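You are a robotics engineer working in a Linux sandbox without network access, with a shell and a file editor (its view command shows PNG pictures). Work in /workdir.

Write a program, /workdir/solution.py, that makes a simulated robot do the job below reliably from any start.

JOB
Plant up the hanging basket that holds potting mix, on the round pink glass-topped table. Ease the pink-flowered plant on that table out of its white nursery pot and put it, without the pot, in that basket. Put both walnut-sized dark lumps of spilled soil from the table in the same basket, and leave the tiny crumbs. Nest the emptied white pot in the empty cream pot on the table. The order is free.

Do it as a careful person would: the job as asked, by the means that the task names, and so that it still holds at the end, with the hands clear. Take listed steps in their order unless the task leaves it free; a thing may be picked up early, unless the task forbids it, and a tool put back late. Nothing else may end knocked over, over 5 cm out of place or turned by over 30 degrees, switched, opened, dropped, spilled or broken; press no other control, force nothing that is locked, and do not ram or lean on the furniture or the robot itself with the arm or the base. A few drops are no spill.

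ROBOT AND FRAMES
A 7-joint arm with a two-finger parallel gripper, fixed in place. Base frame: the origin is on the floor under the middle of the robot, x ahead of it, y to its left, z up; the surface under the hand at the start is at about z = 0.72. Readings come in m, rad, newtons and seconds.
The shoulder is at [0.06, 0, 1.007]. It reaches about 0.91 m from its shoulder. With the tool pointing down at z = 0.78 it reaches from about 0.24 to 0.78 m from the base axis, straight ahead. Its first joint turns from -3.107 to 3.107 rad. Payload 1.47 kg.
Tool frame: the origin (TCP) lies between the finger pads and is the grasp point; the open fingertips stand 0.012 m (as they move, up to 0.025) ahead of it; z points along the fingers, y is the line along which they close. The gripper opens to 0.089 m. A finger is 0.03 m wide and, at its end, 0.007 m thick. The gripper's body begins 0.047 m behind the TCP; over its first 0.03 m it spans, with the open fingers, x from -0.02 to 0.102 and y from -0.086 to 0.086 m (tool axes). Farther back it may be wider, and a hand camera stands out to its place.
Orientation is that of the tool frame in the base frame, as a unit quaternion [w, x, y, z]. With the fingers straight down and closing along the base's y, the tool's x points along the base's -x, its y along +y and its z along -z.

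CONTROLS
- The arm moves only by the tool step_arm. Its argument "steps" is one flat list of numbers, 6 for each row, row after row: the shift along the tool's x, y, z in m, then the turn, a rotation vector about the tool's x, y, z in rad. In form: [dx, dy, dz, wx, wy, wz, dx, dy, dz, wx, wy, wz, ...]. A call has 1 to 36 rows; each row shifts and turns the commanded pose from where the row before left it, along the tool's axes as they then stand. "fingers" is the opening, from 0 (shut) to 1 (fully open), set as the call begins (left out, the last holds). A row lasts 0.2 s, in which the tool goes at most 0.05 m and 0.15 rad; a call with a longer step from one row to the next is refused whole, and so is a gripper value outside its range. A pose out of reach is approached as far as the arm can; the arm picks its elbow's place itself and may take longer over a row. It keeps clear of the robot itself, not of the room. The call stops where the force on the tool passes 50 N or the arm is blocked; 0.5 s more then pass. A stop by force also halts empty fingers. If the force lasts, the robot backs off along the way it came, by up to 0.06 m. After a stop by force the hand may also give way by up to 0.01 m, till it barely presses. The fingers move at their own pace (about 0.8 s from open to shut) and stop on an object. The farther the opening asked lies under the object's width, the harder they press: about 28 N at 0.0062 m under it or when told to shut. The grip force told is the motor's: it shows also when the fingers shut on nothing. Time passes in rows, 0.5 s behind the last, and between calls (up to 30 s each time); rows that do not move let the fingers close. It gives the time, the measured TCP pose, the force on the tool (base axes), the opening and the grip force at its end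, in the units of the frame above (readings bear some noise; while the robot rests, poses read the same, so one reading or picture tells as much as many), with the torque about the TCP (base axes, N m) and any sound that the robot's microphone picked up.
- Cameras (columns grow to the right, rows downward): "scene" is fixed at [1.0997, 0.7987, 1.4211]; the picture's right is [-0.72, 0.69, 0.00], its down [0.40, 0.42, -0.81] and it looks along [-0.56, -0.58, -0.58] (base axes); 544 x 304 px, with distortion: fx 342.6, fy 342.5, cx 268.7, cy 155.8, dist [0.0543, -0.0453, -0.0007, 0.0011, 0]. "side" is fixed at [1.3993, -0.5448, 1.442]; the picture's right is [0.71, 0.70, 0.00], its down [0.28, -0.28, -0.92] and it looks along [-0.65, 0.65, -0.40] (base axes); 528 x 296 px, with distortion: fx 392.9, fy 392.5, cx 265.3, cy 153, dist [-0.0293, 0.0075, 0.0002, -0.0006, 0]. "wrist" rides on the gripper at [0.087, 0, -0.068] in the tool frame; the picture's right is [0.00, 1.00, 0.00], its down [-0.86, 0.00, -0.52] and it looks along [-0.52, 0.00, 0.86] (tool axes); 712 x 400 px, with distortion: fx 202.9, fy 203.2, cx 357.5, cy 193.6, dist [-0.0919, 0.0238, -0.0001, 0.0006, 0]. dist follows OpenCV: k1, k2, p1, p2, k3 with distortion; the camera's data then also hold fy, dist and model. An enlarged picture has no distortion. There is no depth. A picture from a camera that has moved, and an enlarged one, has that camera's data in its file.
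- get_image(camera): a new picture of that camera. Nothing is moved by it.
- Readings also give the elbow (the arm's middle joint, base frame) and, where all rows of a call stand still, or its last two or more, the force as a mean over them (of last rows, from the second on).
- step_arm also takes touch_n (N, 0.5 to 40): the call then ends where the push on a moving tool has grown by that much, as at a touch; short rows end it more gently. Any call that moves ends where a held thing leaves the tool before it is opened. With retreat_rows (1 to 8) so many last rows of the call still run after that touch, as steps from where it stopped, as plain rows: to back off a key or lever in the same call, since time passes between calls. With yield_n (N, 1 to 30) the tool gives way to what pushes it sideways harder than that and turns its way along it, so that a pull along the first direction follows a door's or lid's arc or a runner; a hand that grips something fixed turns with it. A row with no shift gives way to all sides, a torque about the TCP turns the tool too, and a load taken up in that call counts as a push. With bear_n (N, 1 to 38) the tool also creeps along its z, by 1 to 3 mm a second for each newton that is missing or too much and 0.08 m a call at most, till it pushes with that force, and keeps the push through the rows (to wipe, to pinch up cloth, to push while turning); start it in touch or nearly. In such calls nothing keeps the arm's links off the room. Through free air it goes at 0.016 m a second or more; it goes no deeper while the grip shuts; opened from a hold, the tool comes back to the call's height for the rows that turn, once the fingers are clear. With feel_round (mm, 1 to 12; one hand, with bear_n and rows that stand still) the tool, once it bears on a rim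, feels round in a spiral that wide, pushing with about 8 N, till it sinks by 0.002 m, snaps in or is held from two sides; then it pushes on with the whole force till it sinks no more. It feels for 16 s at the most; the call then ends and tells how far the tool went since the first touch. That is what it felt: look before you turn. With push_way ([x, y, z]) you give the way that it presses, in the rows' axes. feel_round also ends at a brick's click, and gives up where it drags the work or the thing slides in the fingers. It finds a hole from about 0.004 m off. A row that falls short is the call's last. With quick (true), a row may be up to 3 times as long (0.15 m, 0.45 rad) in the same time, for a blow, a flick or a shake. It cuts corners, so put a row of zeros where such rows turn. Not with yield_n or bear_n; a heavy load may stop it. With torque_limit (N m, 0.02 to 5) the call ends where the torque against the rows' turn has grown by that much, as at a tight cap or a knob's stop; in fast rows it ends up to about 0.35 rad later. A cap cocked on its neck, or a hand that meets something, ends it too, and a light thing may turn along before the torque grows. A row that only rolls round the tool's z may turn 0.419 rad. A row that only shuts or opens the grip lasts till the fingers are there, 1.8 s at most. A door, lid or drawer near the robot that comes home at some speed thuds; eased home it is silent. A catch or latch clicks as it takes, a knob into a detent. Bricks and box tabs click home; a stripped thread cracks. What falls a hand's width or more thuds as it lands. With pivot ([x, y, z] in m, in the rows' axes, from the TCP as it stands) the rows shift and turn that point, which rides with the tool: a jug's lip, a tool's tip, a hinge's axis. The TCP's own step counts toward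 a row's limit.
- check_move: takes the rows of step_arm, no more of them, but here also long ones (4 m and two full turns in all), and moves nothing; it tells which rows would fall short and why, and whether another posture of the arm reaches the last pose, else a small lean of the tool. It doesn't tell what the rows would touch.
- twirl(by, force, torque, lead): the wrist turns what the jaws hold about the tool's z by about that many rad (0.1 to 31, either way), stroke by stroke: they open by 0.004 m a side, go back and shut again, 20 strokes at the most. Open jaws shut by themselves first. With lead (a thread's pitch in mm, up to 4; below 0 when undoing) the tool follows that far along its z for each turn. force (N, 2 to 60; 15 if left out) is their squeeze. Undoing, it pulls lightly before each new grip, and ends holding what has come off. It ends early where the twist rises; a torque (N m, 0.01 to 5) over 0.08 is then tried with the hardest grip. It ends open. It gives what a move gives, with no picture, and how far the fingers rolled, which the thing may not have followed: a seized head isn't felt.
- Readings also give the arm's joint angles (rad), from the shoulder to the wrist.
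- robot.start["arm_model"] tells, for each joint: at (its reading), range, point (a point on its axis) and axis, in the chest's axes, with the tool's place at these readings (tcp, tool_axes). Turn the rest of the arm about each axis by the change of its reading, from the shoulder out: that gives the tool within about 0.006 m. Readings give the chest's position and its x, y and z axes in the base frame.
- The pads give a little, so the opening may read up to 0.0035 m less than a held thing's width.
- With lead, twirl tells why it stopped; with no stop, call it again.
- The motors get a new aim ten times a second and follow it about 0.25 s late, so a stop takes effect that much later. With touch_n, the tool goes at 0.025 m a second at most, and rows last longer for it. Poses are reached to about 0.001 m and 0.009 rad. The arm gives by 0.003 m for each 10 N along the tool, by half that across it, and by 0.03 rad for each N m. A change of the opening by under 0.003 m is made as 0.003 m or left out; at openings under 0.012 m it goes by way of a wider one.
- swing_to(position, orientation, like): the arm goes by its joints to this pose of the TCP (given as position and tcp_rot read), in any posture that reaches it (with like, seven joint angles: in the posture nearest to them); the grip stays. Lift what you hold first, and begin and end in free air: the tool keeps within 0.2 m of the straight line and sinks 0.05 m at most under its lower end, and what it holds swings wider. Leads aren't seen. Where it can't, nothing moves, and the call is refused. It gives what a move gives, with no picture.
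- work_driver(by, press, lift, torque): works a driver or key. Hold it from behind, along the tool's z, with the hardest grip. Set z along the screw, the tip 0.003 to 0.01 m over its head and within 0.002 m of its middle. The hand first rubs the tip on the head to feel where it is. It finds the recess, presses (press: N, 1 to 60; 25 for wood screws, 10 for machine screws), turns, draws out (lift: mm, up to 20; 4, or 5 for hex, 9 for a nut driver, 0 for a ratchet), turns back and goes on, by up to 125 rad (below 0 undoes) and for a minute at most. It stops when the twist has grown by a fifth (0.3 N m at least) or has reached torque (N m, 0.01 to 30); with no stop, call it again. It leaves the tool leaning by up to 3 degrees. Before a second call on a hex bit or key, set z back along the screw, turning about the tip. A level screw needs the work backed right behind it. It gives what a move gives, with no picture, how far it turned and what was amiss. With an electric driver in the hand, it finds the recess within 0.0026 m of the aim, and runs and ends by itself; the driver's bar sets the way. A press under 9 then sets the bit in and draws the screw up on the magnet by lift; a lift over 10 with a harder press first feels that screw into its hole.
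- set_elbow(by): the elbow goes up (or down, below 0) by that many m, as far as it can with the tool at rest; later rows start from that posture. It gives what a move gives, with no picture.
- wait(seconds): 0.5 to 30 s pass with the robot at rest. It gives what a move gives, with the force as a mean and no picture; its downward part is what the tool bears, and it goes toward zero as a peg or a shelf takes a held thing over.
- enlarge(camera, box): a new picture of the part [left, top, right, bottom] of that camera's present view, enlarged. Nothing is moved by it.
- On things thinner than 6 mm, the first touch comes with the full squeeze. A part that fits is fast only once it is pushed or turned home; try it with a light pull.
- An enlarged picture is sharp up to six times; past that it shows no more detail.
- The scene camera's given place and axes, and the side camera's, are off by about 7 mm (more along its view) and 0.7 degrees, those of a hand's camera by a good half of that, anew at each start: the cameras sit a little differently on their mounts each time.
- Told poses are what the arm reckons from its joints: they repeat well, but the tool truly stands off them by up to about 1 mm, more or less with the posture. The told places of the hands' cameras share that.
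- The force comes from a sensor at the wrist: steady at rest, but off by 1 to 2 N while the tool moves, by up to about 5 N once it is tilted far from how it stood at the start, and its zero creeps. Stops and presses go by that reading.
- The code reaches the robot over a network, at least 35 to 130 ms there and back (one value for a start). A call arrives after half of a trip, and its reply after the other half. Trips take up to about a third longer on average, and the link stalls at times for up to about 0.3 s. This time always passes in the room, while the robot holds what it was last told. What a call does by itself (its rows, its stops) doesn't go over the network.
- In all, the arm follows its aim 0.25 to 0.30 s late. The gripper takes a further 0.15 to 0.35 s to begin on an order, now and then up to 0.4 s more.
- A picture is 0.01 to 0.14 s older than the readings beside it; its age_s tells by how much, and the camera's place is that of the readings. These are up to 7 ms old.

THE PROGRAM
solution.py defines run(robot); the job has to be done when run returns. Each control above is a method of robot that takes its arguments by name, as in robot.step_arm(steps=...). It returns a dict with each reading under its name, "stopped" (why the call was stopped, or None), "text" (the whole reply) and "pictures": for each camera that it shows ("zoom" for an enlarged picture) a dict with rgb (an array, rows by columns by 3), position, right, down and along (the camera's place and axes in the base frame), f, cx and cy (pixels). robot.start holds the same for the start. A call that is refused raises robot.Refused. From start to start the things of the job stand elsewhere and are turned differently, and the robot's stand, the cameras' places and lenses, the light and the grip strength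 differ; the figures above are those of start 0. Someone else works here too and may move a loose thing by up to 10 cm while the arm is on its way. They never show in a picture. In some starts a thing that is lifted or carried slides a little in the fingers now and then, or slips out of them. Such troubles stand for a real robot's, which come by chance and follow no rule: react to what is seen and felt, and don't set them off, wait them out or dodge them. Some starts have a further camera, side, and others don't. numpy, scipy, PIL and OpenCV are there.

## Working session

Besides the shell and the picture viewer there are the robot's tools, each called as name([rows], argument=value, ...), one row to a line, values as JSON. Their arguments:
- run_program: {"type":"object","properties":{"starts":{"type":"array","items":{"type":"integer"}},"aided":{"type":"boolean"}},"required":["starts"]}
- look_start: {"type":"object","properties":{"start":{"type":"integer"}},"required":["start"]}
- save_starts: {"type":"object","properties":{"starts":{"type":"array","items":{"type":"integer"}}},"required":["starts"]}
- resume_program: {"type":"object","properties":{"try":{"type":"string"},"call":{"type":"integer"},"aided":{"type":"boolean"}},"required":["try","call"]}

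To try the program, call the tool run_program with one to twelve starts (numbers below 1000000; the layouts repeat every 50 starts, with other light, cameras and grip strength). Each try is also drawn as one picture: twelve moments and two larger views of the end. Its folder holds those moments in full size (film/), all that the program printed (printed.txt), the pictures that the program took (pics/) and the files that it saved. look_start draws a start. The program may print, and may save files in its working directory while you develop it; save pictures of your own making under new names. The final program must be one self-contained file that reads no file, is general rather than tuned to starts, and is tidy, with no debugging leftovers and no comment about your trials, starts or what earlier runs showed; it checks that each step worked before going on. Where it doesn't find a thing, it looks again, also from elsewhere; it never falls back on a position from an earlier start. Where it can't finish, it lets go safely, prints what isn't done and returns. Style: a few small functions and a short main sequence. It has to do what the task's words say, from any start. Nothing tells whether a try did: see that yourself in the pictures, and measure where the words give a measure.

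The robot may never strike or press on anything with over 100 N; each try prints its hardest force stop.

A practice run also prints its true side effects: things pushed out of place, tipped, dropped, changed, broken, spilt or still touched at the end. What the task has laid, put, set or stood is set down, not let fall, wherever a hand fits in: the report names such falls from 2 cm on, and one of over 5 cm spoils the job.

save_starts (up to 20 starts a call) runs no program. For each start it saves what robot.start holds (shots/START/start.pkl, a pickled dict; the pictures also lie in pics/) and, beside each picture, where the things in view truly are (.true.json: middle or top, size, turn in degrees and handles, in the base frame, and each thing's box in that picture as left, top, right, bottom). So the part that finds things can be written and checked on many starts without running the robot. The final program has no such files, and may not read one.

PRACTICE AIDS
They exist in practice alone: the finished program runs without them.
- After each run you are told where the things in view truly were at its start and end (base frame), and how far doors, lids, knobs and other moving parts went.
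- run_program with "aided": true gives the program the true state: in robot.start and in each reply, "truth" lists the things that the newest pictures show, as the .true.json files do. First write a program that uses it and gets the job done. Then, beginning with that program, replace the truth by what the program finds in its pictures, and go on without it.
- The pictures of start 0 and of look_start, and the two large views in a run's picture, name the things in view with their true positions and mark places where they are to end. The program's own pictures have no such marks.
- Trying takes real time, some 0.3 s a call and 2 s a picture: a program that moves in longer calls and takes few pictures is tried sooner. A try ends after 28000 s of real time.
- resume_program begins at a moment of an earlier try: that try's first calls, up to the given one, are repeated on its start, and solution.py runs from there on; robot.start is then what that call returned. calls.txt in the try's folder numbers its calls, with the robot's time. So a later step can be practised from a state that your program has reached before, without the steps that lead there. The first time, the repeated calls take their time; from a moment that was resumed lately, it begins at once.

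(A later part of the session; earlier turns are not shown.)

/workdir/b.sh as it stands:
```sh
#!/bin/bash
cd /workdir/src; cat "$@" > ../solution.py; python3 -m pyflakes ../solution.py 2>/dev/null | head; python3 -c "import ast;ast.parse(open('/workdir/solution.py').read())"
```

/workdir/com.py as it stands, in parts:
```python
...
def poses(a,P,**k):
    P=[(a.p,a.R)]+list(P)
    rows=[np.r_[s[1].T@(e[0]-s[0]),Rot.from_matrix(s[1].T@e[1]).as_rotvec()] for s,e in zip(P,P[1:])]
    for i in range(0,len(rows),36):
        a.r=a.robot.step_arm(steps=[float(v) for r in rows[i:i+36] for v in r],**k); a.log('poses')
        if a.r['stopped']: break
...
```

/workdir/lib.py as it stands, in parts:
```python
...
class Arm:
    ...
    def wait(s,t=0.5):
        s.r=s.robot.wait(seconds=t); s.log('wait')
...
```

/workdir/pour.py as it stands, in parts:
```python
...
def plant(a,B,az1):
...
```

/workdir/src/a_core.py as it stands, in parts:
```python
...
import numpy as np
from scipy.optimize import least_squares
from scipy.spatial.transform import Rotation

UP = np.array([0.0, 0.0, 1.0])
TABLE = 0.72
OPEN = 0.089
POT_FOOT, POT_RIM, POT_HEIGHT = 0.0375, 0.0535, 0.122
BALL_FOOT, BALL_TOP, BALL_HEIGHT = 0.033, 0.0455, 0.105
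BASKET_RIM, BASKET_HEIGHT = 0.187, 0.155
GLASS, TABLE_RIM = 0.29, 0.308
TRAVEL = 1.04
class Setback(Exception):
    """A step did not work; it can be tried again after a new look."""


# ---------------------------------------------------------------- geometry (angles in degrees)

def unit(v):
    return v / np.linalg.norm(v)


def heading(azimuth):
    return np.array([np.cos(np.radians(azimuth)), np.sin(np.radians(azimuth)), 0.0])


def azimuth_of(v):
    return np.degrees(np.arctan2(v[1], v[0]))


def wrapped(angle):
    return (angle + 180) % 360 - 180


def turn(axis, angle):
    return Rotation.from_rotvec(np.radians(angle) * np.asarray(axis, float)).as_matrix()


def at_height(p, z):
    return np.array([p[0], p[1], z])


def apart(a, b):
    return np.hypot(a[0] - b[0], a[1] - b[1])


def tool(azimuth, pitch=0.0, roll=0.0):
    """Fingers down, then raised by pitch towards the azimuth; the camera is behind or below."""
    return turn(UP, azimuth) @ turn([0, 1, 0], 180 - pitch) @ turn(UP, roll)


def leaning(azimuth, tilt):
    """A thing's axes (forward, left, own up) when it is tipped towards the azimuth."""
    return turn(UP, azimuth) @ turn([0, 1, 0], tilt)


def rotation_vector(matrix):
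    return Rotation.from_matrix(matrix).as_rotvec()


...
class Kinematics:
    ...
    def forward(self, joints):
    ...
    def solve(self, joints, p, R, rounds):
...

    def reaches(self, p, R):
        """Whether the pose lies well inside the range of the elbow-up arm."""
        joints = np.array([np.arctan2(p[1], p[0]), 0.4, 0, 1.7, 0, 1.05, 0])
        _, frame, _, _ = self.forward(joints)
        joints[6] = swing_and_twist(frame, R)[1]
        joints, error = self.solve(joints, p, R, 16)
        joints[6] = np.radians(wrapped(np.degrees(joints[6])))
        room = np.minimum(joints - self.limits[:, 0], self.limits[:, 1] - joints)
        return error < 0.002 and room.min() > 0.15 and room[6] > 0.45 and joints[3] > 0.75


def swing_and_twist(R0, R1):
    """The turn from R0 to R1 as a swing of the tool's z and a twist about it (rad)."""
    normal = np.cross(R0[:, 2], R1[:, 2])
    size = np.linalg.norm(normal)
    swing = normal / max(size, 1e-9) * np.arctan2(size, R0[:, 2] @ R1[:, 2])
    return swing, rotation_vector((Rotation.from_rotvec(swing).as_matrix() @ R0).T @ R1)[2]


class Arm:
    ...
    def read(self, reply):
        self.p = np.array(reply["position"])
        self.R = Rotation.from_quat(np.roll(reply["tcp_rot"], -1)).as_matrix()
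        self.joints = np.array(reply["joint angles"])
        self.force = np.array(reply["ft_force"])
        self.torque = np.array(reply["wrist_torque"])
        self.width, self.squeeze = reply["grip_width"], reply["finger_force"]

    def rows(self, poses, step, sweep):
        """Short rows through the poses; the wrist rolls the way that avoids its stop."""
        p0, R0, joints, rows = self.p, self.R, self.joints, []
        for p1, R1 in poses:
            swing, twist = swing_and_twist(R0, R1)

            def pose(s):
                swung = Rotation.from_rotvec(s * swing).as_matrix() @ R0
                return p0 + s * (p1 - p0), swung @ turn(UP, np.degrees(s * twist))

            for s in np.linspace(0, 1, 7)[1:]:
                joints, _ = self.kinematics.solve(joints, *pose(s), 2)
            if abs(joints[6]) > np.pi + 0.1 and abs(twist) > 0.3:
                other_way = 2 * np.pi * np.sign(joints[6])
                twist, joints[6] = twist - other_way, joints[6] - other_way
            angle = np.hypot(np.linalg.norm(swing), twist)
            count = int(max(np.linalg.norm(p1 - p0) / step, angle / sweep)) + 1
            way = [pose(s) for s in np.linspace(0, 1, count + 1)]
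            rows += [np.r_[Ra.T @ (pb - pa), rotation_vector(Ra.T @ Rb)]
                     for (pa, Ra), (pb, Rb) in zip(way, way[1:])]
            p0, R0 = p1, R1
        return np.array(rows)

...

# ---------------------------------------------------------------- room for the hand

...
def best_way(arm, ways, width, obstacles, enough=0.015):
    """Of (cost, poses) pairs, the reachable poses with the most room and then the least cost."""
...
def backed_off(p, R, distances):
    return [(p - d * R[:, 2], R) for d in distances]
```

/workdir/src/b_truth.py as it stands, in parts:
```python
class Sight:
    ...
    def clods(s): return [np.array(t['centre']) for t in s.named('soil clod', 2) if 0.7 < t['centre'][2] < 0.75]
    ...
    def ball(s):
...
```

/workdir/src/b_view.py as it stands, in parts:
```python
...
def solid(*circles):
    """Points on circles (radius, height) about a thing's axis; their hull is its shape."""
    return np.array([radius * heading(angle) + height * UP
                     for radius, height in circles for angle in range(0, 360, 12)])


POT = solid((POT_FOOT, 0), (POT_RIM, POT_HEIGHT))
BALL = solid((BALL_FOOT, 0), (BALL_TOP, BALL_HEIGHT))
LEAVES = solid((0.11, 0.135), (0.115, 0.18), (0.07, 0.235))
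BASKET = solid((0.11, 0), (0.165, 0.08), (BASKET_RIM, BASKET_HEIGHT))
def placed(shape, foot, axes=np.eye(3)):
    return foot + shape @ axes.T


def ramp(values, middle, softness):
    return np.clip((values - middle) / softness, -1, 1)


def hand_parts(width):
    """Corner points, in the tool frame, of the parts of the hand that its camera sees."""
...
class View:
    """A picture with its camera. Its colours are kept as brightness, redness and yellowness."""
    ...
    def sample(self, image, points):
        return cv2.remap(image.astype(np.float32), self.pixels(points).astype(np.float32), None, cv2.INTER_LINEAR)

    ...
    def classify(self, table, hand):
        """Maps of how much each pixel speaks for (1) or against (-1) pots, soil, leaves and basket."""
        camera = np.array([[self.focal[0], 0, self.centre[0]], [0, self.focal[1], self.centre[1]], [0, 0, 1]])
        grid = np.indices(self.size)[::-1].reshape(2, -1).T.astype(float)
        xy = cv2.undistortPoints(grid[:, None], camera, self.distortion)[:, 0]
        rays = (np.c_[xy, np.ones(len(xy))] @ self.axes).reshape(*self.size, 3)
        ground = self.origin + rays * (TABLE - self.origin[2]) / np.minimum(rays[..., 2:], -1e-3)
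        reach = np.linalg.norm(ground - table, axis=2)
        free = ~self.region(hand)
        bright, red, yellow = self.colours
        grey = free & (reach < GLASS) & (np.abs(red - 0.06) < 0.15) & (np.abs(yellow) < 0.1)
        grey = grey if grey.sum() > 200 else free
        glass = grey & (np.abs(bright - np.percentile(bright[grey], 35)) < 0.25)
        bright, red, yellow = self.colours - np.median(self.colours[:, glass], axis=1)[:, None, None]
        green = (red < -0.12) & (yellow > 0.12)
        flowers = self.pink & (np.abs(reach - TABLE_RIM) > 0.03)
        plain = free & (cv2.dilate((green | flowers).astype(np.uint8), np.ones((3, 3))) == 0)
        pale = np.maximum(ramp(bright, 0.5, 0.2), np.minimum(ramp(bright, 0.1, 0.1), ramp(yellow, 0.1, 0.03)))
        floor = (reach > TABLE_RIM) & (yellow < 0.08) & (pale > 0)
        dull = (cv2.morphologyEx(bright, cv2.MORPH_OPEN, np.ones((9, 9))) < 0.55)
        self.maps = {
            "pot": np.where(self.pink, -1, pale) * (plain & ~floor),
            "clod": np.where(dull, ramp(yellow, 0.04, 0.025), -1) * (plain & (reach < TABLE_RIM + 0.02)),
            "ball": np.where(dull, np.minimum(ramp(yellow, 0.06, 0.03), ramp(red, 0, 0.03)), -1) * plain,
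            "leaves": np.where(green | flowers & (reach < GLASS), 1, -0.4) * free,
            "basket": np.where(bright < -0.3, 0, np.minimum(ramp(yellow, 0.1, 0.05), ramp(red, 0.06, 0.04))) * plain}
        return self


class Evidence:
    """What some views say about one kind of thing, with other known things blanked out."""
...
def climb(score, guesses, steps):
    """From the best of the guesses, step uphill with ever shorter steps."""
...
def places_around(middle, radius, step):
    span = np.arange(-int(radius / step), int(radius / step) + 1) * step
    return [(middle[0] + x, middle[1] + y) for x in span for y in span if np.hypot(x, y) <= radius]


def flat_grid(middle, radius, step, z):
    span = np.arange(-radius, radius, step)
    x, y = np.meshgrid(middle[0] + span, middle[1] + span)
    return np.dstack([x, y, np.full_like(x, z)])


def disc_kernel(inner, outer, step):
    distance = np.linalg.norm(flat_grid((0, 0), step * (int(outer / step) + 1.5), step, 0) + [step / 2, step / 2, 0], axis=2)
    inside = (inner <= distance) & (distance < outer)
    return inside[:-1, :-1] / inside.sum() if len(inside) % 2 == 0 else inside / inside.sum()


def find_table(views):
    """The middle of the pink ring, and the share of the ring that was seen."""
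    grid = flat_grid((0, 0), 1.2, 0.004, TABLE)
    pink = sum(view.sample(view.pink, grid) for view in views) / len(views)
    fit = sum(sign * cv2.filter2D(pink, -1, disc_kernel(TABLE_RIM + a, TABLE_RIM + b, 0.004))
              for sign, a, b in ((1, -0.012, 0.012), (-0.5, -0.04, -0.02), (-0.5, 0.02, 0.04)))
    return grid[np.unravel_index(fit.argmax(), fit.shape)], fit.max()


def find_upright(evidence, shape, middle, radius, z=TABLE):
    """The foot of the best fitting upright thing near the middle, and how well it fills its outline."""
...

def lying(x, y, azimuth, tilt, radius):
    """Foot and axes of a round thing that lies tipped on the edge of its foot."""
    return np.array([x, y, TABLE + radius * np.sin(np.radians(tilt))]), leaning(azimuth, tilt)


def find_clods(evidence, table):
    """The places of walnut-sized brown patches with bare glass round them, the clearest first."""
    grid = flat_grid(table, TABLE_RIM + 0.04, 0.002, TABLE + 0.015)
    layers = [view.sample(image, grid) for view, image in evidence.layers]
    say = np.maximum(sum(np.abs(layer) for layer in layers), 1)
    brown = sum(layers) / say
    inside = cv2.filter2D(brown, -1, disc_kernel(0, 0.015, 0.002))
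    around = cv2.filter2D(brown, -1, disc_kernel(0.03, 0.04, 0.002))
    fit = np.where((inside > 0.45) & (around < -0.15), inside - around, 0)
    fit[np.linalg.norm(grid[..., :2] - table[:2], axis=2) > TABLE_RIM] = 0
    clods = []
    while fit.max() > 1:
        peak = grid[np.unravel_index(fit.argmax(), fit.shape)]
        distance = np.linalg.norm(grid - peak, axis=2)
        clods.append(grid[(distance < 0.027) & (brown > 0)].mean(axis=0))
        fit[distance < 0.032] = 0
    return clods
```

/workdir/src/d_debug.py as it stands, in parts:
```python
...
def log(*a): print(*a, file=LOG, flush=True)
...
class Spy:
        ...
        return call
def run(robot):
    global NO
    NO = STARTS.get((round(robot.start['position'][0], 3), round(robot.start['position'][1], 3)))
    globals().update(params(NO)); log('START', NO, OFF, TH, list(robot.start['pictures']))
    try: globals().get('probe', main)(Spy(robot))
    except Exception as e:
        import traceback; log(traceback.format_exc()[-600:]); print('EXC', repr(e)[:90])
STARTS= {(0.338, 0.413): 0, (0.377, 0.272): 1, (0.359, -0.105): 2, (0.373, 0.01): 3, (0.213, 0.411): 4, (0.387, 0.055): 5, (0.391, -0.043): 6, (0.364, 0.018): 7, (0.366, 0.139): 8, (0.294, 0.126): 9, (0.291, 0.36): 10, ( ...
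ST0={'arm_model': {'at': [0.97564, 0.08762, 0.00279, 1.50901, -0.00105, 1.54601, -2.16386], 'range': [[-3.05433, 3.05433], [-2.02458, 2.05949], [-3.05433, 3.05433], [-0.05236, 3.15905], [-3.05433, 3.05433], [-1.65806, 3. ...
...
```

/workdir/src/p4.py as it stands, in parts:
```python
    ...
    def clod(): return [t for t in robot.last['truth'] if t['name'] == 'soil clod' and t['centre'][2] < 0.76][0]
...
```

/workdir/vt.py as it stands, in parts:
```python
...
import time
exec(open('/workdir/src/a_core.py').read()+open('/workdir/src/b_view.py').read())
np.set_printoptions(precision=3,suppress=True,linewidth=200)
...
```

View /workdir/v/p.png

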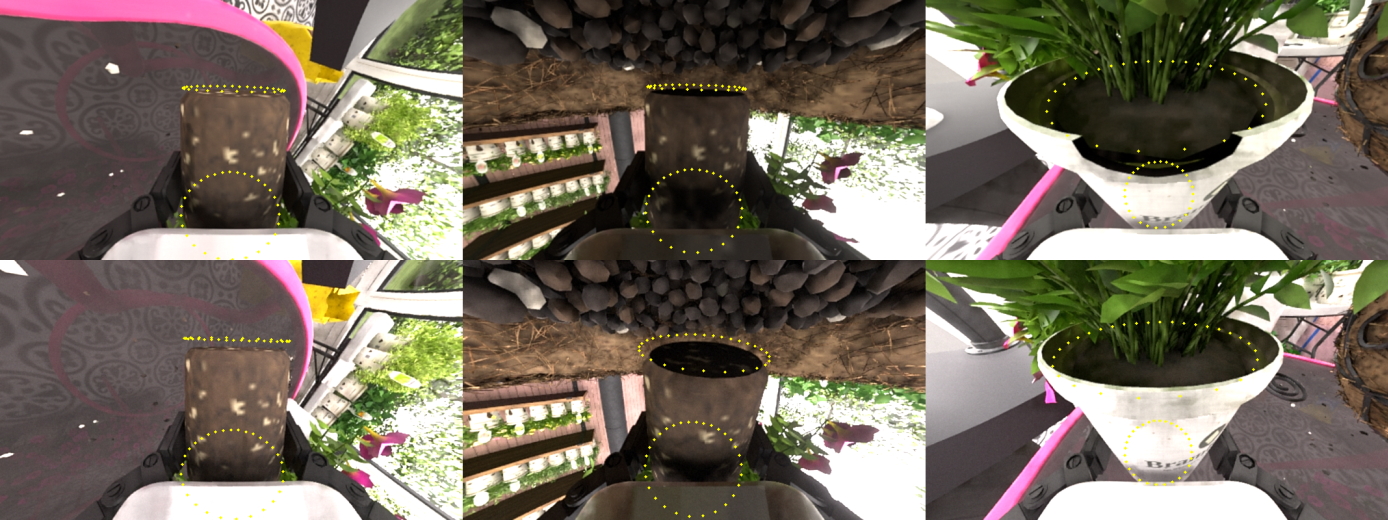

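```bash
cd /workdir; cp -r src src_ctx7; python3 - <<'E'
s=open('src/a_core.py').read()
a=s.index("    def rows(self, poses, step, sweep):"); b=s.index("# ---------------------------------------------------------------- room for the hand")
s=s[:a]+'''    def way(self, poses, step, sweep):
        """Poses a short step apart, from here on; the wrist rolls the way that avoids its stop."""
        way, joints = [(self.p, self.R)], self.joints
        for p1, R1 in poses:
            p0, R0 = way[-1]
            swing, twist = swing_and_twist(R0, R1)

            def pose(s):
                swung = Rotation.from_rotvec(s * swing).as_matrix() @ R0
                return p0 + s * (p1 - p0), swung @ turn(UP, np.degrees(s * twist))

            for s in np.linspace(0, 1, 7)[1:]:
                joints, _ = self.kinematics.solve(joints, *pose(s), 2)
            if abs(joints[6]) > np.pi + 0.1 and abs(twist) > 0.3:
                other_way = 2 * np.pi * np.sign(joints[6])
                twist, joints[6] = twist - other_way, joints[6] - other_way
            angle = np.hypot(np.linalg.norm(swing), twist)
            count = int(max(np.linalg.norm(p1 - p0) / step, angle / sweep)) + 1
            way += [pose(s) for s in np.linspace(0, 1, count + 1)[1:]]
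        return way

    def off(self, pose):
        p, R = pose
        return np.linalg.norm(self.p - p) + 0.15 * np.linalg.norm(rotation_vector(self.R.T @ R))

    def follow(self, poses, step=0.04, sweep=0.13, **options):
        """Move through the poses. Returns whether a touch that was asked for ended the move."""
        way = self.way(poses, step, sweep)
        while len(way) > 1:
            rows = [np.r_[Ra.T @ (pb - pa), rotation_vector(Ra.T @ Rb)]
                    for (pa, Ra), (pb, Rb) in zip(way[:36], way[1:37])]
            reply = self.robot.step_arm(steps=np.ravel(rows).tolist(), **options)
            self.read(reply)
            stop, done = reply["stopped"] or "", len(rows)
            if "touch_n" in options and "changed by" in stop:
                return True
            if "left the tool" in stop:
                self.rest()
                if not self.holds():
                    raise Slip("it slipped out of the fingers")
                nearest = min(range(done + 1), key=lambda k: self.off(way[k]))
                way = self.way(way[min(nearest + 1, len(way) - 1):], 1.1 * step, 1.1 * sweep)
            elif stop:
                raise Setback(stop)
            else:
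                way = way[done:]
        if self.off(poses[-1]) > 0.02:
            raise Setback("the arm fell short")
        return False

    def go(self, p, R=None, **options):
        return self.follow([(np.array(p), self.R if R is None else R)], **options)

    def lower(self, z, force):
        """Go straight down till something is felt, to the height z at most."""
        return self.go(at_height(self.p, z), step=0.004, touch_n=force)

    def grip(self, width):
        before = self.width
        self.read(self.robot.step_arm(steps=[0.0] * 6, fingers=float(np.clip(width / OPEN, 0, 1))))
        if abs(self.width - before) < 0.0015 < abs(self.width - width):
            self.rest()

    def holds(self):
        return self.squeeze > 1.2 and self.width > 0.002

    def rest(self, seconds=0.5):
        self.read(self.robot.wait(seconds=seconds))

    def travel(self, p, R, opening):
        """With the hand empty: rise above everything on the table, cross over, and come down."""
        def above(place):
            return at_height(place * min(1, 0.66 / np.hypot(*place[:2])), max(TRAVEL, p[2]))

        if self.p[2] < TRAVEL - 0.02:
            self.go(above(self.p))
        self.go(above(p), R, fingers=opening / OPEN)
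        if abs(self.joints[2]) > 1.3:
            self.read(self.robot.swing_to(position=self.p.tolist(), like=self.kinematics.posture(self.p, R)[0].tolist(),
                                          orientation=np.roll(Rotation.from_matrix(R).as_quat(), 1).tolist()))
        if self.off((p, R)) > 0.005:
            self.go(p, R)


'''+s[b:]
s=s.replace('''    """A step did not work; it can be tried again after a new look."""
''','''    """A step did not work; it can be tried again after a new look."""


class Slip(Setback):
    """The held thing has left the fingers."""
''')
a=s.index("    def reaches(self, p, R):"); b=s.index("def swing_and_twist")
s=s[:a]+'''    def posture(self, p, R):
        """The joint angles of the elbow-up arm at the pose, and how far it stays off the pose."""
        joints = np.array([np.arctan2(p[1], p[0]), 0.4, 0, 1.7, 0, 1.05, 0])
        joints[6] = swing_and_twist(self.forward(joints)[1], R)[1]
        joints, error = self.solve(joints, p, R, 16)
        joints[6] = np.radians(wrapped(np.degrees(joints[6])))
        return joints, error

    def reaches(self, p, R):
        joints, error = self.posture(p, R)
        room = np.minimum(joints - self.limits[:, 0], self.limits[:, 1] - joints)
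        return error < 0.002 and room.min() > 0.15 and room[6] > 0.45 and joints[3] > 0.75


'''+s[b:]
s=s.replace("from scipy.optimize import least_squares\n","").replace("0.29, 0.308","0.29, 0.306")
open('src/a_core.py','w').write(s)

s=open('src/b_view.py').read()
s=s.replace("BALL = solid((BALL_FOOT, 0), (BALL_TOP, BALL_HEIGHT))","BALL = solid((BALL_FOOT + 0.002, 0.001), (BALL_TOP, BALL_HEIGHT - 0.002))")
s=s.replace('''            "ball": np.where(dull, np.minimum(ramp(yellow, 0.06, 0.03), ramp(red, 0, 0.03)), -1) * plain,''',
'''            "ball": np.where(dull, np.minimum(ramp(yellow, 0.06, 0.03), ramp(red, 0, 0.03)), -1) * (plain & (bright > -0.5)),''')
a=s.index("def disc_kernel"); b=s.index("def find_table")
s=s[:a]+'''def ring_mean(image, inner, outer, step):
    """At each cell of a flat grid, the mean of the image over a ring round it."""
    span = np.arange(-int(outer / step), int(outer / step) + 1) * step
    distance = np.hypot(*np.meshgrid(span, span))
    ring = (inner <= distance) & (distance < outer)
    return cv2.filter2D(image, -1, ring / ring.sum())


'''+s[b:]
s=s.replace("cv2.filter2D(pink, -1, disc_kernel(TABLE_RIM + a, TABLE_RIM + b, 0.004))","ring_mean(pink, TABLE_RIM + a, TABLE_RIM + b, 0.004)")
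s=s.replace("cv2.filter2D(brown, -1, disc_kernel(0, 0.015, 0.002))","ring_mean(brown, 0, 0.015, 0.002)").replace("cv2.filter2D(brown, -1, disc_kernel(0.03, 0.04, 0.002))","ring_mean(brown, 0.03, 0.04, 0.002)")
s+='''

def clod_width(evidence, clod, across):
    """The extent of a clod in the given level direction, from one close view."""
    (view, image), = evidence.layers
    grid = flat_grid(clod, 0.032, 0.0005, clod[2])
    brown = (view.sample(image, grid) > 0) & (np.linalg.norm(grid - clod, axis=2) < 0.03)
    return np.ptp(np.percentile(grid[brown] @ across, (0.5, 99.5)))


def find_lying(evidence, shape, tilt, middle, radius, azimuths=range(0, 360, 30)):
    """Foot and axes of the best fitting thing that lies tipped on the edge of its foot."""
    edge, height = np.hypot(*shape[0, :2]), shape[-1, 2]

    def pose(x, y, azimuth):
        axes = leaning(azimuth, tilt)
        return at_height((x, y) - height / 2 * axes[:2, 2], TABLE + edge * np.sin(np.radians(tilt))), axes

    def score(values):
        return evidence.score(placed(shape, *pose(*values)))

    places = places_around(middle, radius, 0.025)
    fits = [climb(score, [(*place, azimuth) for place in places], (0.008, 0.008, 8)) for azimuth in azimuths]
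    foot, axes = pose(*max(fits, key=score))
    return foot, axes, evidence.share(placed(shape, foot, axes))


def find_branch(evidence, foot, axes):
    """The angle of the trailing branch round the lying plant, from the top towards its left."""
    def fullness(angle):
        side = turn(UP, -angle) @ [-0.1, 0, 0]
        return evidence.share(placed(side + solid((0.018, 0.06), (0.018, 0.095)), foot, axes))

    angles = np.arange(-120, 121, 5)
    shares = np.convolve([fullness(angle) for angle in angles], np.ones(5) / 5, "same")
    return angles[shares.argmax()]
'''
a=s.index("def lying("); b=s.index("def find_clods")
s=s[:a]+s[b:]
open('src/b_view.py','w').write(s)
E
cat > src/c_task.py <<'E'


# ---------------------------------------------------------------- what is where

class Job:
    """The arm, and where the things were last seen. A thing's place is the middle of its foot."""

    def __init__(self, robot):
        self.robot, self.arm = robot, Arm(robot)
        self.table, _ = find_table([View(picture) for picture in robot.start["pictures"].values()])
        self.basket = self.ahead = self.lane = self.plant = None
        self.pots, self.clods = {}, []

    def spot(self, distance, angle):
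        """A place on the table, by its distance from the middle and its angle from the basket."""
        return self.table + distance * heading(self.ahead + angle)

    def hulls(self, *but):
        things = {"basket": [placed(1.03 * BASKET, self.basket)]}
        things.update({name: [placed(1.12 * POT, foot - 0.01 * UP)] for name, foot in self.pots.items()})
        if self.plant:
            things["plant"] = [placed(1.1 * BALL, *self.plant)]
        return [hull for name, hulls in things.items() if name not in but for hull in hulls]

    def obstacles(self, *but):
        rings = [(self.basket, *ring) for ring in ((0.165, 0.192, 0.13, 0.157), (0.14, 0.175, 0.09, 0.13), (0, 0.15, 0, 0.06))]
        rings += [(foot, 0, *ring) for name, foot in self.pots.items() if name not in but
                  for ring in ((0.046, 0, 0.07), (POT_RIM, 0.07, POT_HEIGHT + foot[2] - TABLE))]
        foot, axes = self.plant
        if axes[2, 2] < 0.8:
            return rings + [(foot + 0.17 * axes[:, 2], 0, 0.11, 0, 0.22), (foot + 0.055 * axes[:, 2], 0, 0.055, 0, 0.1)]
        return rings + [(foot, 0, radius, low + foot[2] - TABLE, high + foot[2] - TABLE)
                        for radius, low, high in ((0.085, 0.122, 0.25), (0.105, 0.135, 0.215), (0.125, 0.145, 0.18))]

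    def view(self):
        self.arm.rest()
        picture = self.robot.get_image(camera="wrist")["pictures"]["wrist"]
        hand = [placed(part, self.arm.p, self.arm.R) for part in hand_parts(self.arm.width)]
        return View(picture).classify(self.table, hand)

    def look(self, see, target, back=0.04):
        """View the target from one side after another, till `see` finds what it looks for."""
        views, first = [], np.sign(self.arm.joints[6])
        for angle in (80 * first, -80 * first, 180, 125, -125):
            azimuth = azimuth_of(target) + angle
            place = at_height(target - back * heading(azimuth), 0)
            place = unit(place) * np.clip(np.linalg.norm(place), 0.36, 0.66)
            self.arm.travel(at_height(place, 1.07), tool(azimuth), OPEN)
            views.append(self.view())
            if len(views) > 1 and see(views[-2:]):
                return
        raise Setback("it is not to be seen")

    def see_table(self, views):
        self.table, ring = find_table(views)
        self.basket, share = find_upright(Evidence(views, "basket"), BASKET, self.table, 0.26)
        self.ahead, self.lane = azimuth_of(self.basket - self.table), azimuth_of(self.basket) + 42
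        self.pots, self.plant = {}, None
        return ring > 0.1 and share > 0.12 and self.see_potted(views) and self.see_pot(views, "cream", self.table, GLASS)

    def see_potted(self, views):
        foot, share = find_upright(Evidence(views, "leaves", self.hulls("white", "plant")), LEAVES, self.table, GLASS)
        if not self.see_pot(views, "white", foot, 0.03, 0.025):
            self.pots["white"] = foot
        self.plant = (self.pots["white"], np.eye(3))
        return share > 0.25

    def see_pot(self, views, name, near, radius, least=0.4):
        others = self.hulls(name, *(["plant"] if self.plant and apart(self.plant[0], near) < 0.04 else []))
        foot, share = find_upright(Evidence(views, "pot", others), POT, near, radius, near[2])
        if share > least:
            self.pots[name] = foot
        return share > least

    def see_clods(self, views):
        self.clods = find_clods(Evidence(views, "clod", self.hulls()), self.table)
        return bool(self.clods)

    def see_ball(self, views):
        foot, axes, share = find_lying(Evidence(views, "ball", self.hulls("plant")), BALL, LYING, self.table, GLASS)
        if share < 0.45:
            return False
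        self.plant = (foot, axes)
        self.branch = find_branch(Evidence(views, "leaves"), foot, axes)
        return True


def stand_clear(job):
    """Set down whatever is held, let go of it, and draw the hand back."""
    arm = job.arm
    if arm.holds():
        arm.lower(TABLE + 0.025, 2.5)
        arm.grip(arm.width + 0.015)
    if arm.p[2] < TRAVEL - 0.05:
        arm.go(arm.p - 0.1 * arm.R[:, 2], step=0.012)


# ---------------------------------------------------------------- the lumps of soil

def grasp_clod(job, clod):
    arm = job.arm

    def way(azimuth, pitch):
        reach = 0.024 * np.cos(np.radians(pitch)) + 0.013 * np.sin(np.radians(abs(pitch)))
        return backed_off(at_height(clod, TABLE + 0.0025 + reach), tool(azimuth, pitch), (0.2, 0.15, 0.12, 0.09, 0.06, 0.03, 0))

    ways = [(abs(pitch) / 4, way(azimuth, pitch)) for azimuth in range(0, 360, 10) for pitch in range(-40, 41, 8)]
    top, *_, hover, _, (place, R) = best_way(arm, ways, 0.066, job.obstacles(), 0.014)
    arm.travel(*top, 0.066)
    arm.go(*hover)
    evidence = Evidence([job.view()], "clod", job.hulls())
    seen = [c for c in find_clods(evidence, job.table) if apart(c, clod) < 0.014]
    if not seen:
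        raise Setback("the lump is no longer there")
    place = at_height(seen[0], place[2])
    arm.go(place - 0.045 * R[:, 2], R)
    if arm.go(place, R, step=0.005, touch_n=3) and arm.p[2] > place[2] + 0.005:
        raise Setback("something is under the fingers")
    # Closing in small steps can jolt a lump apart, so each try starts again from wide open.
    for width in clod_width(evidence, seen[0], R[:, 1]) - 0.001 - 0.002 * np.arange(8):
        arm.grip(width)
        if arm.squeeze > 3.5:
            return
        arm.grip(width + 0.018)
    raise Setback("missed the lump")


def carry_clod(job, angle):
    """Carry the lump low to the basket, over its rim, and down onto the mix."""
    arm = job.arm
    R, low = arm.R, at_height(arm.p, TABLE + 0.065)
    across = at_height(job.spot(0.11, 205), low[2]) - low
    ways = [(-s, [(low + t * across, R) for t in np.linspace(0, s, 6)] + [(low + s * across + rise * UP, R) for rise in (0.05, 0.1, 0.14)])
            for s in np.linspace(0, 1, 6)]
    arm.go(arm.p + 0.006 * UP, step=0.004)
    arm.follow(best_way(arm, ways, 0.05, job.obstacles(), 0.004), step=0.03)
    place = job.basket + 0.098 * heading(job.lane + angle)
    ways = [(abs(pitch) / 10 + abs(wrapped(azimuth - azimuth_of(-R[:, 0]))) / 100,
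             [(at_height(place, z), tool(azimuth, pitch)) for z in (0.93, 0.88, 0.825)])
            for azimuth in range(0, 360, 15) for pitch in (0, 12, 24, -12, -24)]
    above, inside, _ = best_way(arm, ways, 0.055, job.obstacles(), 0.008)
    arm.go(at_height(job.spot(0.04, 215), 0.93), tool(azimuth_of(-R[:, 0])), step=0.03)
    arm.follow([above, inside], step=0.03)
    if not arm.holds():
        raise Setback("the fingers are empty")
    for _ in range(2):
        arm.lower(0.8, 1.2)
        arm.rest(1)
    arm.grip(arm.width + 0.01)
    arm.go(*above)


def gather_clod(job):
    job.look(job.see_clods, job.table, 0.15)
    grasp_clod(job, max(job.clods[:2 - job.gathered], key=lambda clod: apart(clod, job.pots["white"])))
    try:
        carry_clod(job, 78 + 36 * job.gathered)
    except Slip:
        if apart(job.arm.p, job.basket) > 0.16:
            raise
    job.gathered += 1


# ---------------------------------------------------------------- unpotting

def side_grasp(forward, up, dip, roll, azimuth=0):
    """A grasp from the side, as the place and frame of the tool in the thing's own axes."""
    return forward * heading(azimuth) + up * UP, tool(azimuth, 90 - dip, roll)


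def held(place, axes, grasp, point=(0, 0)):
    """The tool pose that brings a point (forward, up) of a held thing with these axes to a place."""
    offset, frame = grasp
    return place + axes @ (offset - [point[0], 0, point[1]]), axes @ frame


def grasp_potted(job):
    """Come in under the leaves, rolled so that the camera passes them, and take the pot's sides."""
    arm, azimuth = job.arm, job.ahead + 74.6

    def pose(back, rise, dip, roll=0):
        return job.pots["white"] - back * heading(azimuth) + (0.038 + rise) * UP, tool(azimuth, 90 - dip, 180 + roll)

    def see_again(within):
        before = job.pots["white"]
        if not job.see_pot([job.view()], "white", before, 0.02, 0.2) or apart(before, job.pots["white"]) > within:
            arm.follow([pose(0.15, 0.03, 17, 50), pose(0.19, 0.12, 35, 25)], step=0.02)
            raise Setback("the plant is no longer there")

    arm.travel(*pose(0.19, 0.29, 90), 0)
    arm.follow([pose(0.19, 0.12, 35, 25), pose(0.15, 0.03, 17, 50)])
    see_again(0.03)
    arm.follow([pose(0.15, 0.03, 17, 50), pose(0.075, 0.005, 17, 50), pose(0.075, 0, 12)], step=0.02, sweep=0.08)
    see_again(0.012)
    arm.grip(OPEN)
    arm.go(*pose(0.03, 0, 12), step=0.004)
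    arm.go(*pose(-0.01, 0, 12), step=0.0012)
    arm.grip(0.078)
    if not arm.holds():
        raise Setback("missed the pot")
    arm.go(arm.p + 0.02 * UP, step=0.01)


def pour(job):
    """Tip the pot till the leaves lie on the table, and draw it back off the root ball."""
    arm = job.arm
    grasp = side_grasp(-0.006, 0.036, 7.5, 180, HAND)
    spot, azimuth = job.spot(0.267, 178.5), job.ahead + 9.6

    def tipped(s):
        return held(spot + 0.02 * UP, leaning(azimuth + (65 - HAND) * (1 - s), 5 + 53 * s), grasp, (POT_FOOT, 0))

    arm.go(*tipped(0), step=0.02, sweep=0.08)
    arm.follow([tipped(s) for s in np.linspace(0, 1, 9)[1:]])
    job.view()
    for along, rise, tilt in POUR:
        mouth = spot + along * heading(azimuth) + rise * UP
        arm.go(*held(mouth, leaning(azimuth, tilt), grasp, (POT_RIM, POT_HEIGHT)), step=0.004, sweep=0.04)
    job.view()
    job.plant = (spot + 0.03 * heading(azimuth) + 0.03 * UP, leaning(azimuth - 15, LYING))


def stand_pot(job):
    arm = job.arm
    grasp = side_grasp(-0.008, 0.04, 8, 180)
    spot, azimuth = job.spot(0.247, 214.8), job.ahead + 44.6
    u = heading(azimuth)
    arm.go(*held(spot + 0.15 * heading(azimuth + 135) + 0.07 * UP, leaning(azimuth - 25, 55) @ turn(UP, HAND * 0.7), grasp))
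    arm.follow([held(spot - 0.03 * u + 0.03 * UP, leaning(azimuth, 4), grasp), held(spot + 0.02 * UP, leaning(azimuth, 4), grasp)])
    job.view()
    arm.lower(arm.p[2] - 0.035, 2)
    arm.grip(OPEN)
    start, R = arm.p, tool(azimuth, 72, 180)
    arm.go(start - 0.008 * u - 0.008 * UP, R, step=0.004)
    arm.go(start - 0.09 * u - 0.008 * UP, R, step=0.008)
    arm.go(start - 0.12 * u + 0.2 * UP, tool(azimuth, 30, 180))
    job.pots["white"] = spot


def unpot(job):
    job.look(job.see_potted, job.table, 0.15)
    grasp_potted(job)
    pour(job)
    stand_pot(job)


# ---------------------------------------------------------------- moving empty pots

def rim_pose(foot, side, flip, rise):
    """The pinch on the wall of a pot at the given side, the pads parallel to the wall."""
    R = turn(heading(side + 90), 7) @ tool(side + 90 * flip)
    return foot + (POT_RIM - 0.0025) * heading(side) + (POT_HEIGHT - 0.002 + rise) * UP, R


def pinch_pot(job, name, target, turns):
    """Pinch a pot's rim at a side where the hand has room, here and at the target."""
    arm, foot = job.arm, job.pots[name]
    choices = [(side, flip, side + by) for side in range(0, 360, 15) for flip in (1, -1) for by in turns]
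    ways = [(abs(other - side) / 30 + abs(wrapped(other - azimuth_of(-target))) / 60,
             [rim_pose(foot, side, flip, rise) for rise in (0.14, 0.07, 0.025, 0)]
             + [rim_pose(target, other, flip, rise) for rise in (0, 0.04, 0.11)]) for side, flip, other in choices]
    way = best_way(arm, ways, 0.03, job.obstacles("white", "cream"), 0.025)
    arm.travel(*way[0], 0.032)
    arm.go(*way[2])
    if not job.see_pot([job.view()], name, foot, 0.02, 0.15) or apart(foot, job.pots[name]) > 0.015:
        raise Setback("the pot is no longer there")
    way[:4] = [(p + job.pots[name] - foot, R) for p, R in way[:4]]
    arm.go(*way[2])
    if arm.go(*way[3], step=0.005, touch_n=4):
        raise Setback("the fingers met the rim")
    arm.grip(0.012)
    arm.grip(0)
    if not arm.holds():
        arm.grip(0.03)
        raise Setback("missed the rim")
    return way[0], way[4], way[6]


def release_pot(job, name, foot):
    job.arm.grip(0.02)
    job.arm.go(job.arm.p - 0.1 * job.arm.R[:, 2])
    job.pots[name] = foot


def nest(job):
    arm = job.arm
    job.look(lambda views: job.see_pot(views, "white", job.pots["white"], 0.06)
             and job.see_pot(views, "cream", job.pots["cream"], 0.12), (job.pots["white"] + job.pots["cream"]) / 2)
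    target = job.pots["cream"] + NESTED * UP
    lifted, home, above = pinch_pot(job, "white", target, (0, 30, -30, 60, -60))
    arm.go(*lifted, step=0.025)
    arm.go(*above, step=0.025, sweep=0.1)
    job.view()
    arm.go(home[0] + 0.04 * UP, home[1], step=0.015, touch_n=3)
    arm.lower(home[0][2] - 0.025, 3)
    release_pot(job, "white", target)
    job.view()


# ---------------------------------------------------------------- planting

def grasp_ball(job):
    """Slide the open fingers along the lying root ball from its foot, leaning off the trailing branch."""
    arm = job.arm
    lean = -np.sign(job.branch) * np.clip(85 - abs(job.branch), 0, 38)

    def pose(forward, up):
        foot, axes = job.plant
        return held(foot, axes @ turn(UP, -lean), side_grasp(forward, up, DIP, 0))

    arm.travel(*pose(-0.11, 0.01), OPEN)
    foot, axes = job.plant
    evidence = Evidence([job.view()], "ball", job.hulls("plant"))
    seen, _, share = find_lying(evidence, BALL, LYING, foot + BALL_HEIGHT / 2 * axes[:, 2], 0, [azimuth_of(axes[:, 2])])
    if share < 0.4 or apart(seen, foot) > 0.015:
        raise Setback("the plant is no longer there")
    arm.go(*pose(-0.045, 0.012), step=0.015)
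    arm.follow([pose(-0.005, 0.025), pose(-0.004, 0.045), pose(-0.004, GH + 0.008)], step=0.007)
    for width in np.arange(0.0798, 0.06, -0.0032):
        arm.grip(width)
        if arm.squeeze > 13:
            return
    raise Setback("missed the root ball")


def bed_in(job):
    """Right the plant, carry it over the basket, and work its root ball into the mix."""
    arm, axis = job.arm, job.plant[1][:, 2]
    grasp = side_grasp(-0.004, GH, DIP, 0)
    spot = job.basket + OFF * heading(job.lane)

    def pose(place, z, lean, twist=0):
        return held(at_height(place, z), leaning(job.lane + twist, lean), grasp)

    start, R, hinge = arm.p, arm.R, unit(np.cross(axis, UP))
    arm.follow([(start + 0.1 * s * UP, turn(hinge, s * LYING) @ R) for s in np.linspace(0, 0.95, 16)[1:]])
    arm.go(*pose(arm.p, 0.905, 4), step=0.02)
    arm.go(*pose(spot, 0.905, 4), step=0.025)
    arm.go(*pose(spot, 0.85, 12), step=0.012, sweep=0.06)
    arm.rest()
    load = arm.force[2]
    for _ in range(2):
        arm.lower(pose(spot, 0.795, 12)[0][2], 3)
        arm.rest()
    z = arm.p[2] - pose(spot, 0, 12)[0][2]
    for lean in (12, 12, 11, 10, 8, 6):
        if z > 0.786 and arm.force[2] - load < 10:
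            z -= 0.005
        arm.follow([pose(spot, z, lean, twist) for twist in (7, -7, 0)], sweep=0.07)
    job.plant = (at_height(spot, z), np.eye(3))
    start = arm.p
    arm.grip(OPEN)
    for back, rise, dip in EXIT:
        arm.go(start - back * heading(job.lane) + rise * UP, tool(job.lane, 90 - dip), step=0.007, sweep=0.05)


def plant_up(job):
    job.look(job.see_ball, job.plant[0] + 0.06 * job.plant[1][:, 2])
    grasp_ball(job)
    bed_in(job)
    job.look(lambda views: True, job.basket, 0.1)


# ---------------------------------------------------------------- the job

def attempt(job, step, tries=4):
    for _ in range(tries):
        try:
            step(job)
            return True
        except Setback as why:
            print(f"{step.__name__}: {why}")
            stand_clear(job)
    return False


def main(robot):
    job = Job(robot)
    job.gathered = 0
    job.look(job.see_table, job.table, 0.15)
    for step in (gather_clod, gather_clod, unpot, nest, plant_up):
        if not attempt(job, step, 4 if step is gather_clod else 1) and step is not gather_clod:
            break
E
cat > src/e_params.py <<'E'
LYING, NESTED = 69, 0.036
def params(n):
    n = n or 0
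    return dict(DIP=13, GH=0.064, OFF=0.075, HAND=35,
                POUR=((0.116, 0.04, 80), (0.11, 0.05, 95), (0.095, 0.052, 106), (0.07, 0.05, 106), (0.04, 0.042, 106), (0.03, 0.024, 103), (0.018, 0.009, 100), (-0.025, 0.007, 99), (-0.04, 0.03, 97)),
                EXIT=((0.04, 0.005, 24), (0.08, 0.025, 29), (0.1, 0.07, 37), (0.13, 0.13, 45), (0.16, 0.25, 50)))
E
python3 - <<'E'
import numpy as np
h=lambda a:np.array([np.cos(np.radians(a)),np.sin(np.radians(a))])
B=np.array([0.266,0.221]);T=np.array([0.1655,0.077])
for d,a in ((0.443,194.5),(0.404,215.8),(0.28,205),(0.21,205)):
    v=B+d*h(39.7+a)-T; print(round(np.hypot(*v),3),round((np.degrees(np.arctan2(v[1],v[0]))-55.1)%360,1))
E
```

```text
0.267 178.5
0.247 214.7
0.111 204.9
0.047 228.1
```

```bash
cd /workdir; wc -l src/*.py | head -12; sed -i 's/job.spot(0.04, 215)/job.spot(0.047, 228)/' src/c_task.py
python3 - <<'E'
s=open('src/d_debug.py').read()
a=s.index("def run(robot):"); b=s.index("STARTS= {")
s=s[:a]+'''import pickle, sys, builtins
TRUE = {}
def true_ball(T):
    pl = [t for t in T if t['name'] == 'pink calibrachoa plant']; sh = [t for t in T if t['name'] == 'pink calibrachoa shoots']
    if not pl or len(sh) < 4: return None
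    c = np.array(pl[0]['centre']); ax = [np.array(t['axis']) for t in sh]
    A = unit(max((np.cross(x, y) for x in ax for y in ax), key=np.linalg.norm)); A *= np.sign(A @ (np.array(sh[0]['pivot']) - c))
    t = min(sh, key=lambda t: (np.array(t['centre']) - c) @ A); d = np.array(t['pivot']) - c
    e = unit(np.cross(t['axis'], A)); br = turn(A, 20) @ (e * np.sign(e @ d)); top = unit(UP - A * A[2] + 1e-9)
    return c, A, np.degrees(np.arctan2(br @ np.cross(top, A), br @ top))
def mm(v): return '(%s)' % ' '.join('%.0f' % (x * 1000) for x in v)
def instrument():
    view = Job.view
    def view2(job):
        v = view(job); r = job.robot.last; job.count = getattr(job, 'count', 0) + 1; T = r.get('truth', [])
        for n in {t['name'] for t in T}: TRUE[n] = [t for t in T if t['name'] == n]
        if true_ball(T): TRUE['ball'] = true_ball(T)
        who = sys._getframe(1).f_code.co_name
        if who == 'look': who = getattr(sys._getframe(1).f_locals['see'], '__name__', 'x').strip('<>')
        pickle.dump(dict(tag=who, pic=r['pictures']['wrist'], truth=T, p=job.arm.p, R=job.arm.R, width=job.arm.width, table=job.table, basket=job.basket, pots=dict(job.pots), plant=job.plant), open('snap%02d_%s.pkl' % (job.count, who), 'wb'))
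        return v
    Job.view = view2
    def err(name, p): return mm(min((p[:2] - t['centre'][:2] for t in TRUE[name]), key=np.linalg.norm)) if name in TRUE else mm(p)
    POTS = dict(white='pink calibrachoa nursery pot', cream='spare nursery pot')
    shares = []
    for fn in ('find_upright', 'find_lying', 'find_table'):
        def wrap(f):
            def g(*a, **k):
                r = f(*a, **k); shares.append('%.2f' % r[-1]); return r
            return g
        globals()[fn] = wrap(globals()[fn])
    def told(name, text):
        f = getattr(Job, name)
        def g(job, *a, **k):
            r = f(job, *a, **k)
            try: t = text(job, *a)
            except Exception as e: t = ''
            log('SEE', name[4:], 'ok' if r else 'NO', t, *shares); shares.clear(); return r
        g.__name__ = name; setattr(Job, name, g)
    told('see_table', lambda j, v: 'T' + mm(j.table[:2]) + ' B' + err('planted hanging basket', j.basket) + ' ahead %.0f' % j.ahead)
    told('see_pot', lambda j, v, n, *a: n + err(POTS[n], j.pots[n]))
    told('see_clods', lambda j, v: ' '.join(err('soil clod', c) for c in j.clods))
    def ball(j, v):
        f, ax = j.plant
        if 'ball' not in TRUE: return mm(f) + ' az %.0f branch %.0f' % (azimuth_of(ax[:, 2]), j.branch)
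        c, A, b = TRUE['ball']; t = mm(f + 0.0525 * ax[:, 2] - c) + ' daz %.0f tilt %.0f branch %.0f/%.0f' % (wrapped(azimuth_of(ax[:, 2]) - azimuth_of(A)), np.degrees(np.arccos(A[2])), j.branch, b)
        if CHEAT: j.branch = b
        return t
    told('see_ball', ball)
    for fn in PHASES:
        def wrap(f, fn=fn):
            def g(*a, **k):
                log('PHASE', fn); return f(*a, **k)
            g.__name__ = fn; return g
        if fn in globals(): globals()[fn] = wrap(globals()[fn])
    cw = clod_width
    def cw2(e, c, a):
        w = cw(e, c, a); log('SEE width %.1f' % (w * 1000), err('soil clod', c)); return w
    globals()['clod_width'] = cw2
PHASES = ('grasp_clod', 'carry_clod', 'grasp_potted', 'pour', 'stand_pot', 'pinch_pot', 'grasp_ball', 'bed_in', 'stand_clear', 'roll_plant')
def print(*a, **k):
    if k: return builtins.print(*a, **k)
    log('PRINT', *a)
def run(robot):
    global NO
    NO = STARTS.get((round(robot.start['position'][0], 3), round(robot.start['position'][1], 3)))
    globals().update(params(NO)); log('START', NO, list(robot.start['pictures'])); instrument()
    try: globals().get('probe', main)(Spy(robot))
    except Exception as e:
        import traceback; log('EXC', traceback.format_exc()[-700:]); builtins.print('EXC', repr(e)[:90])
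    if 'ball' in TRUE: log('END tilt %.0f' % np.degrees(np.arccos(TRUE['ball'][1][2])), np.round(TRUE['ball'][1], 2))
'''+s[b:]
open('src/d_debug.py','w').write(s)
E
echo "CHEAT = True" >> src/e_params.py
cat > sum.sh <<'E'
#!/bin/bash
# sum.sh RUNPREFIX [pattern] : one block per start
for d in $(ls -dv /workdir/runs/$1_*); do echo -n "${d##*_start}: "; grep -h "^\(${2:-SEE\|PRINT\|EXC\|END}\)" $d/log.txt | sed 's/^SEE //; s/ ok / /; s/^pot //' | cut -c1-150 | paste -sd'|' ; done
E
chmod +x sum.sh; ./b.sh a_core.py b_view.py c_task.py e_params.py d_debug.py; python3 -c "
import re;s=open('solution.py').read();exec(s.replace(\"open('log.txt', 'w')\",'None'));print('ok') if 0 else None"
```

```text
  259 src/a_core.py
   47 src/b_truth.py
  225 src/b_view.py
  383 src/c_task.py
   40 src/d_debug.py
    6 src/e_params.py
   11 src/p1.py
   24 src/p2.py
   25 src/p3.py
   19 src/p4.py
   26 src/p5.py
 1065 total
```

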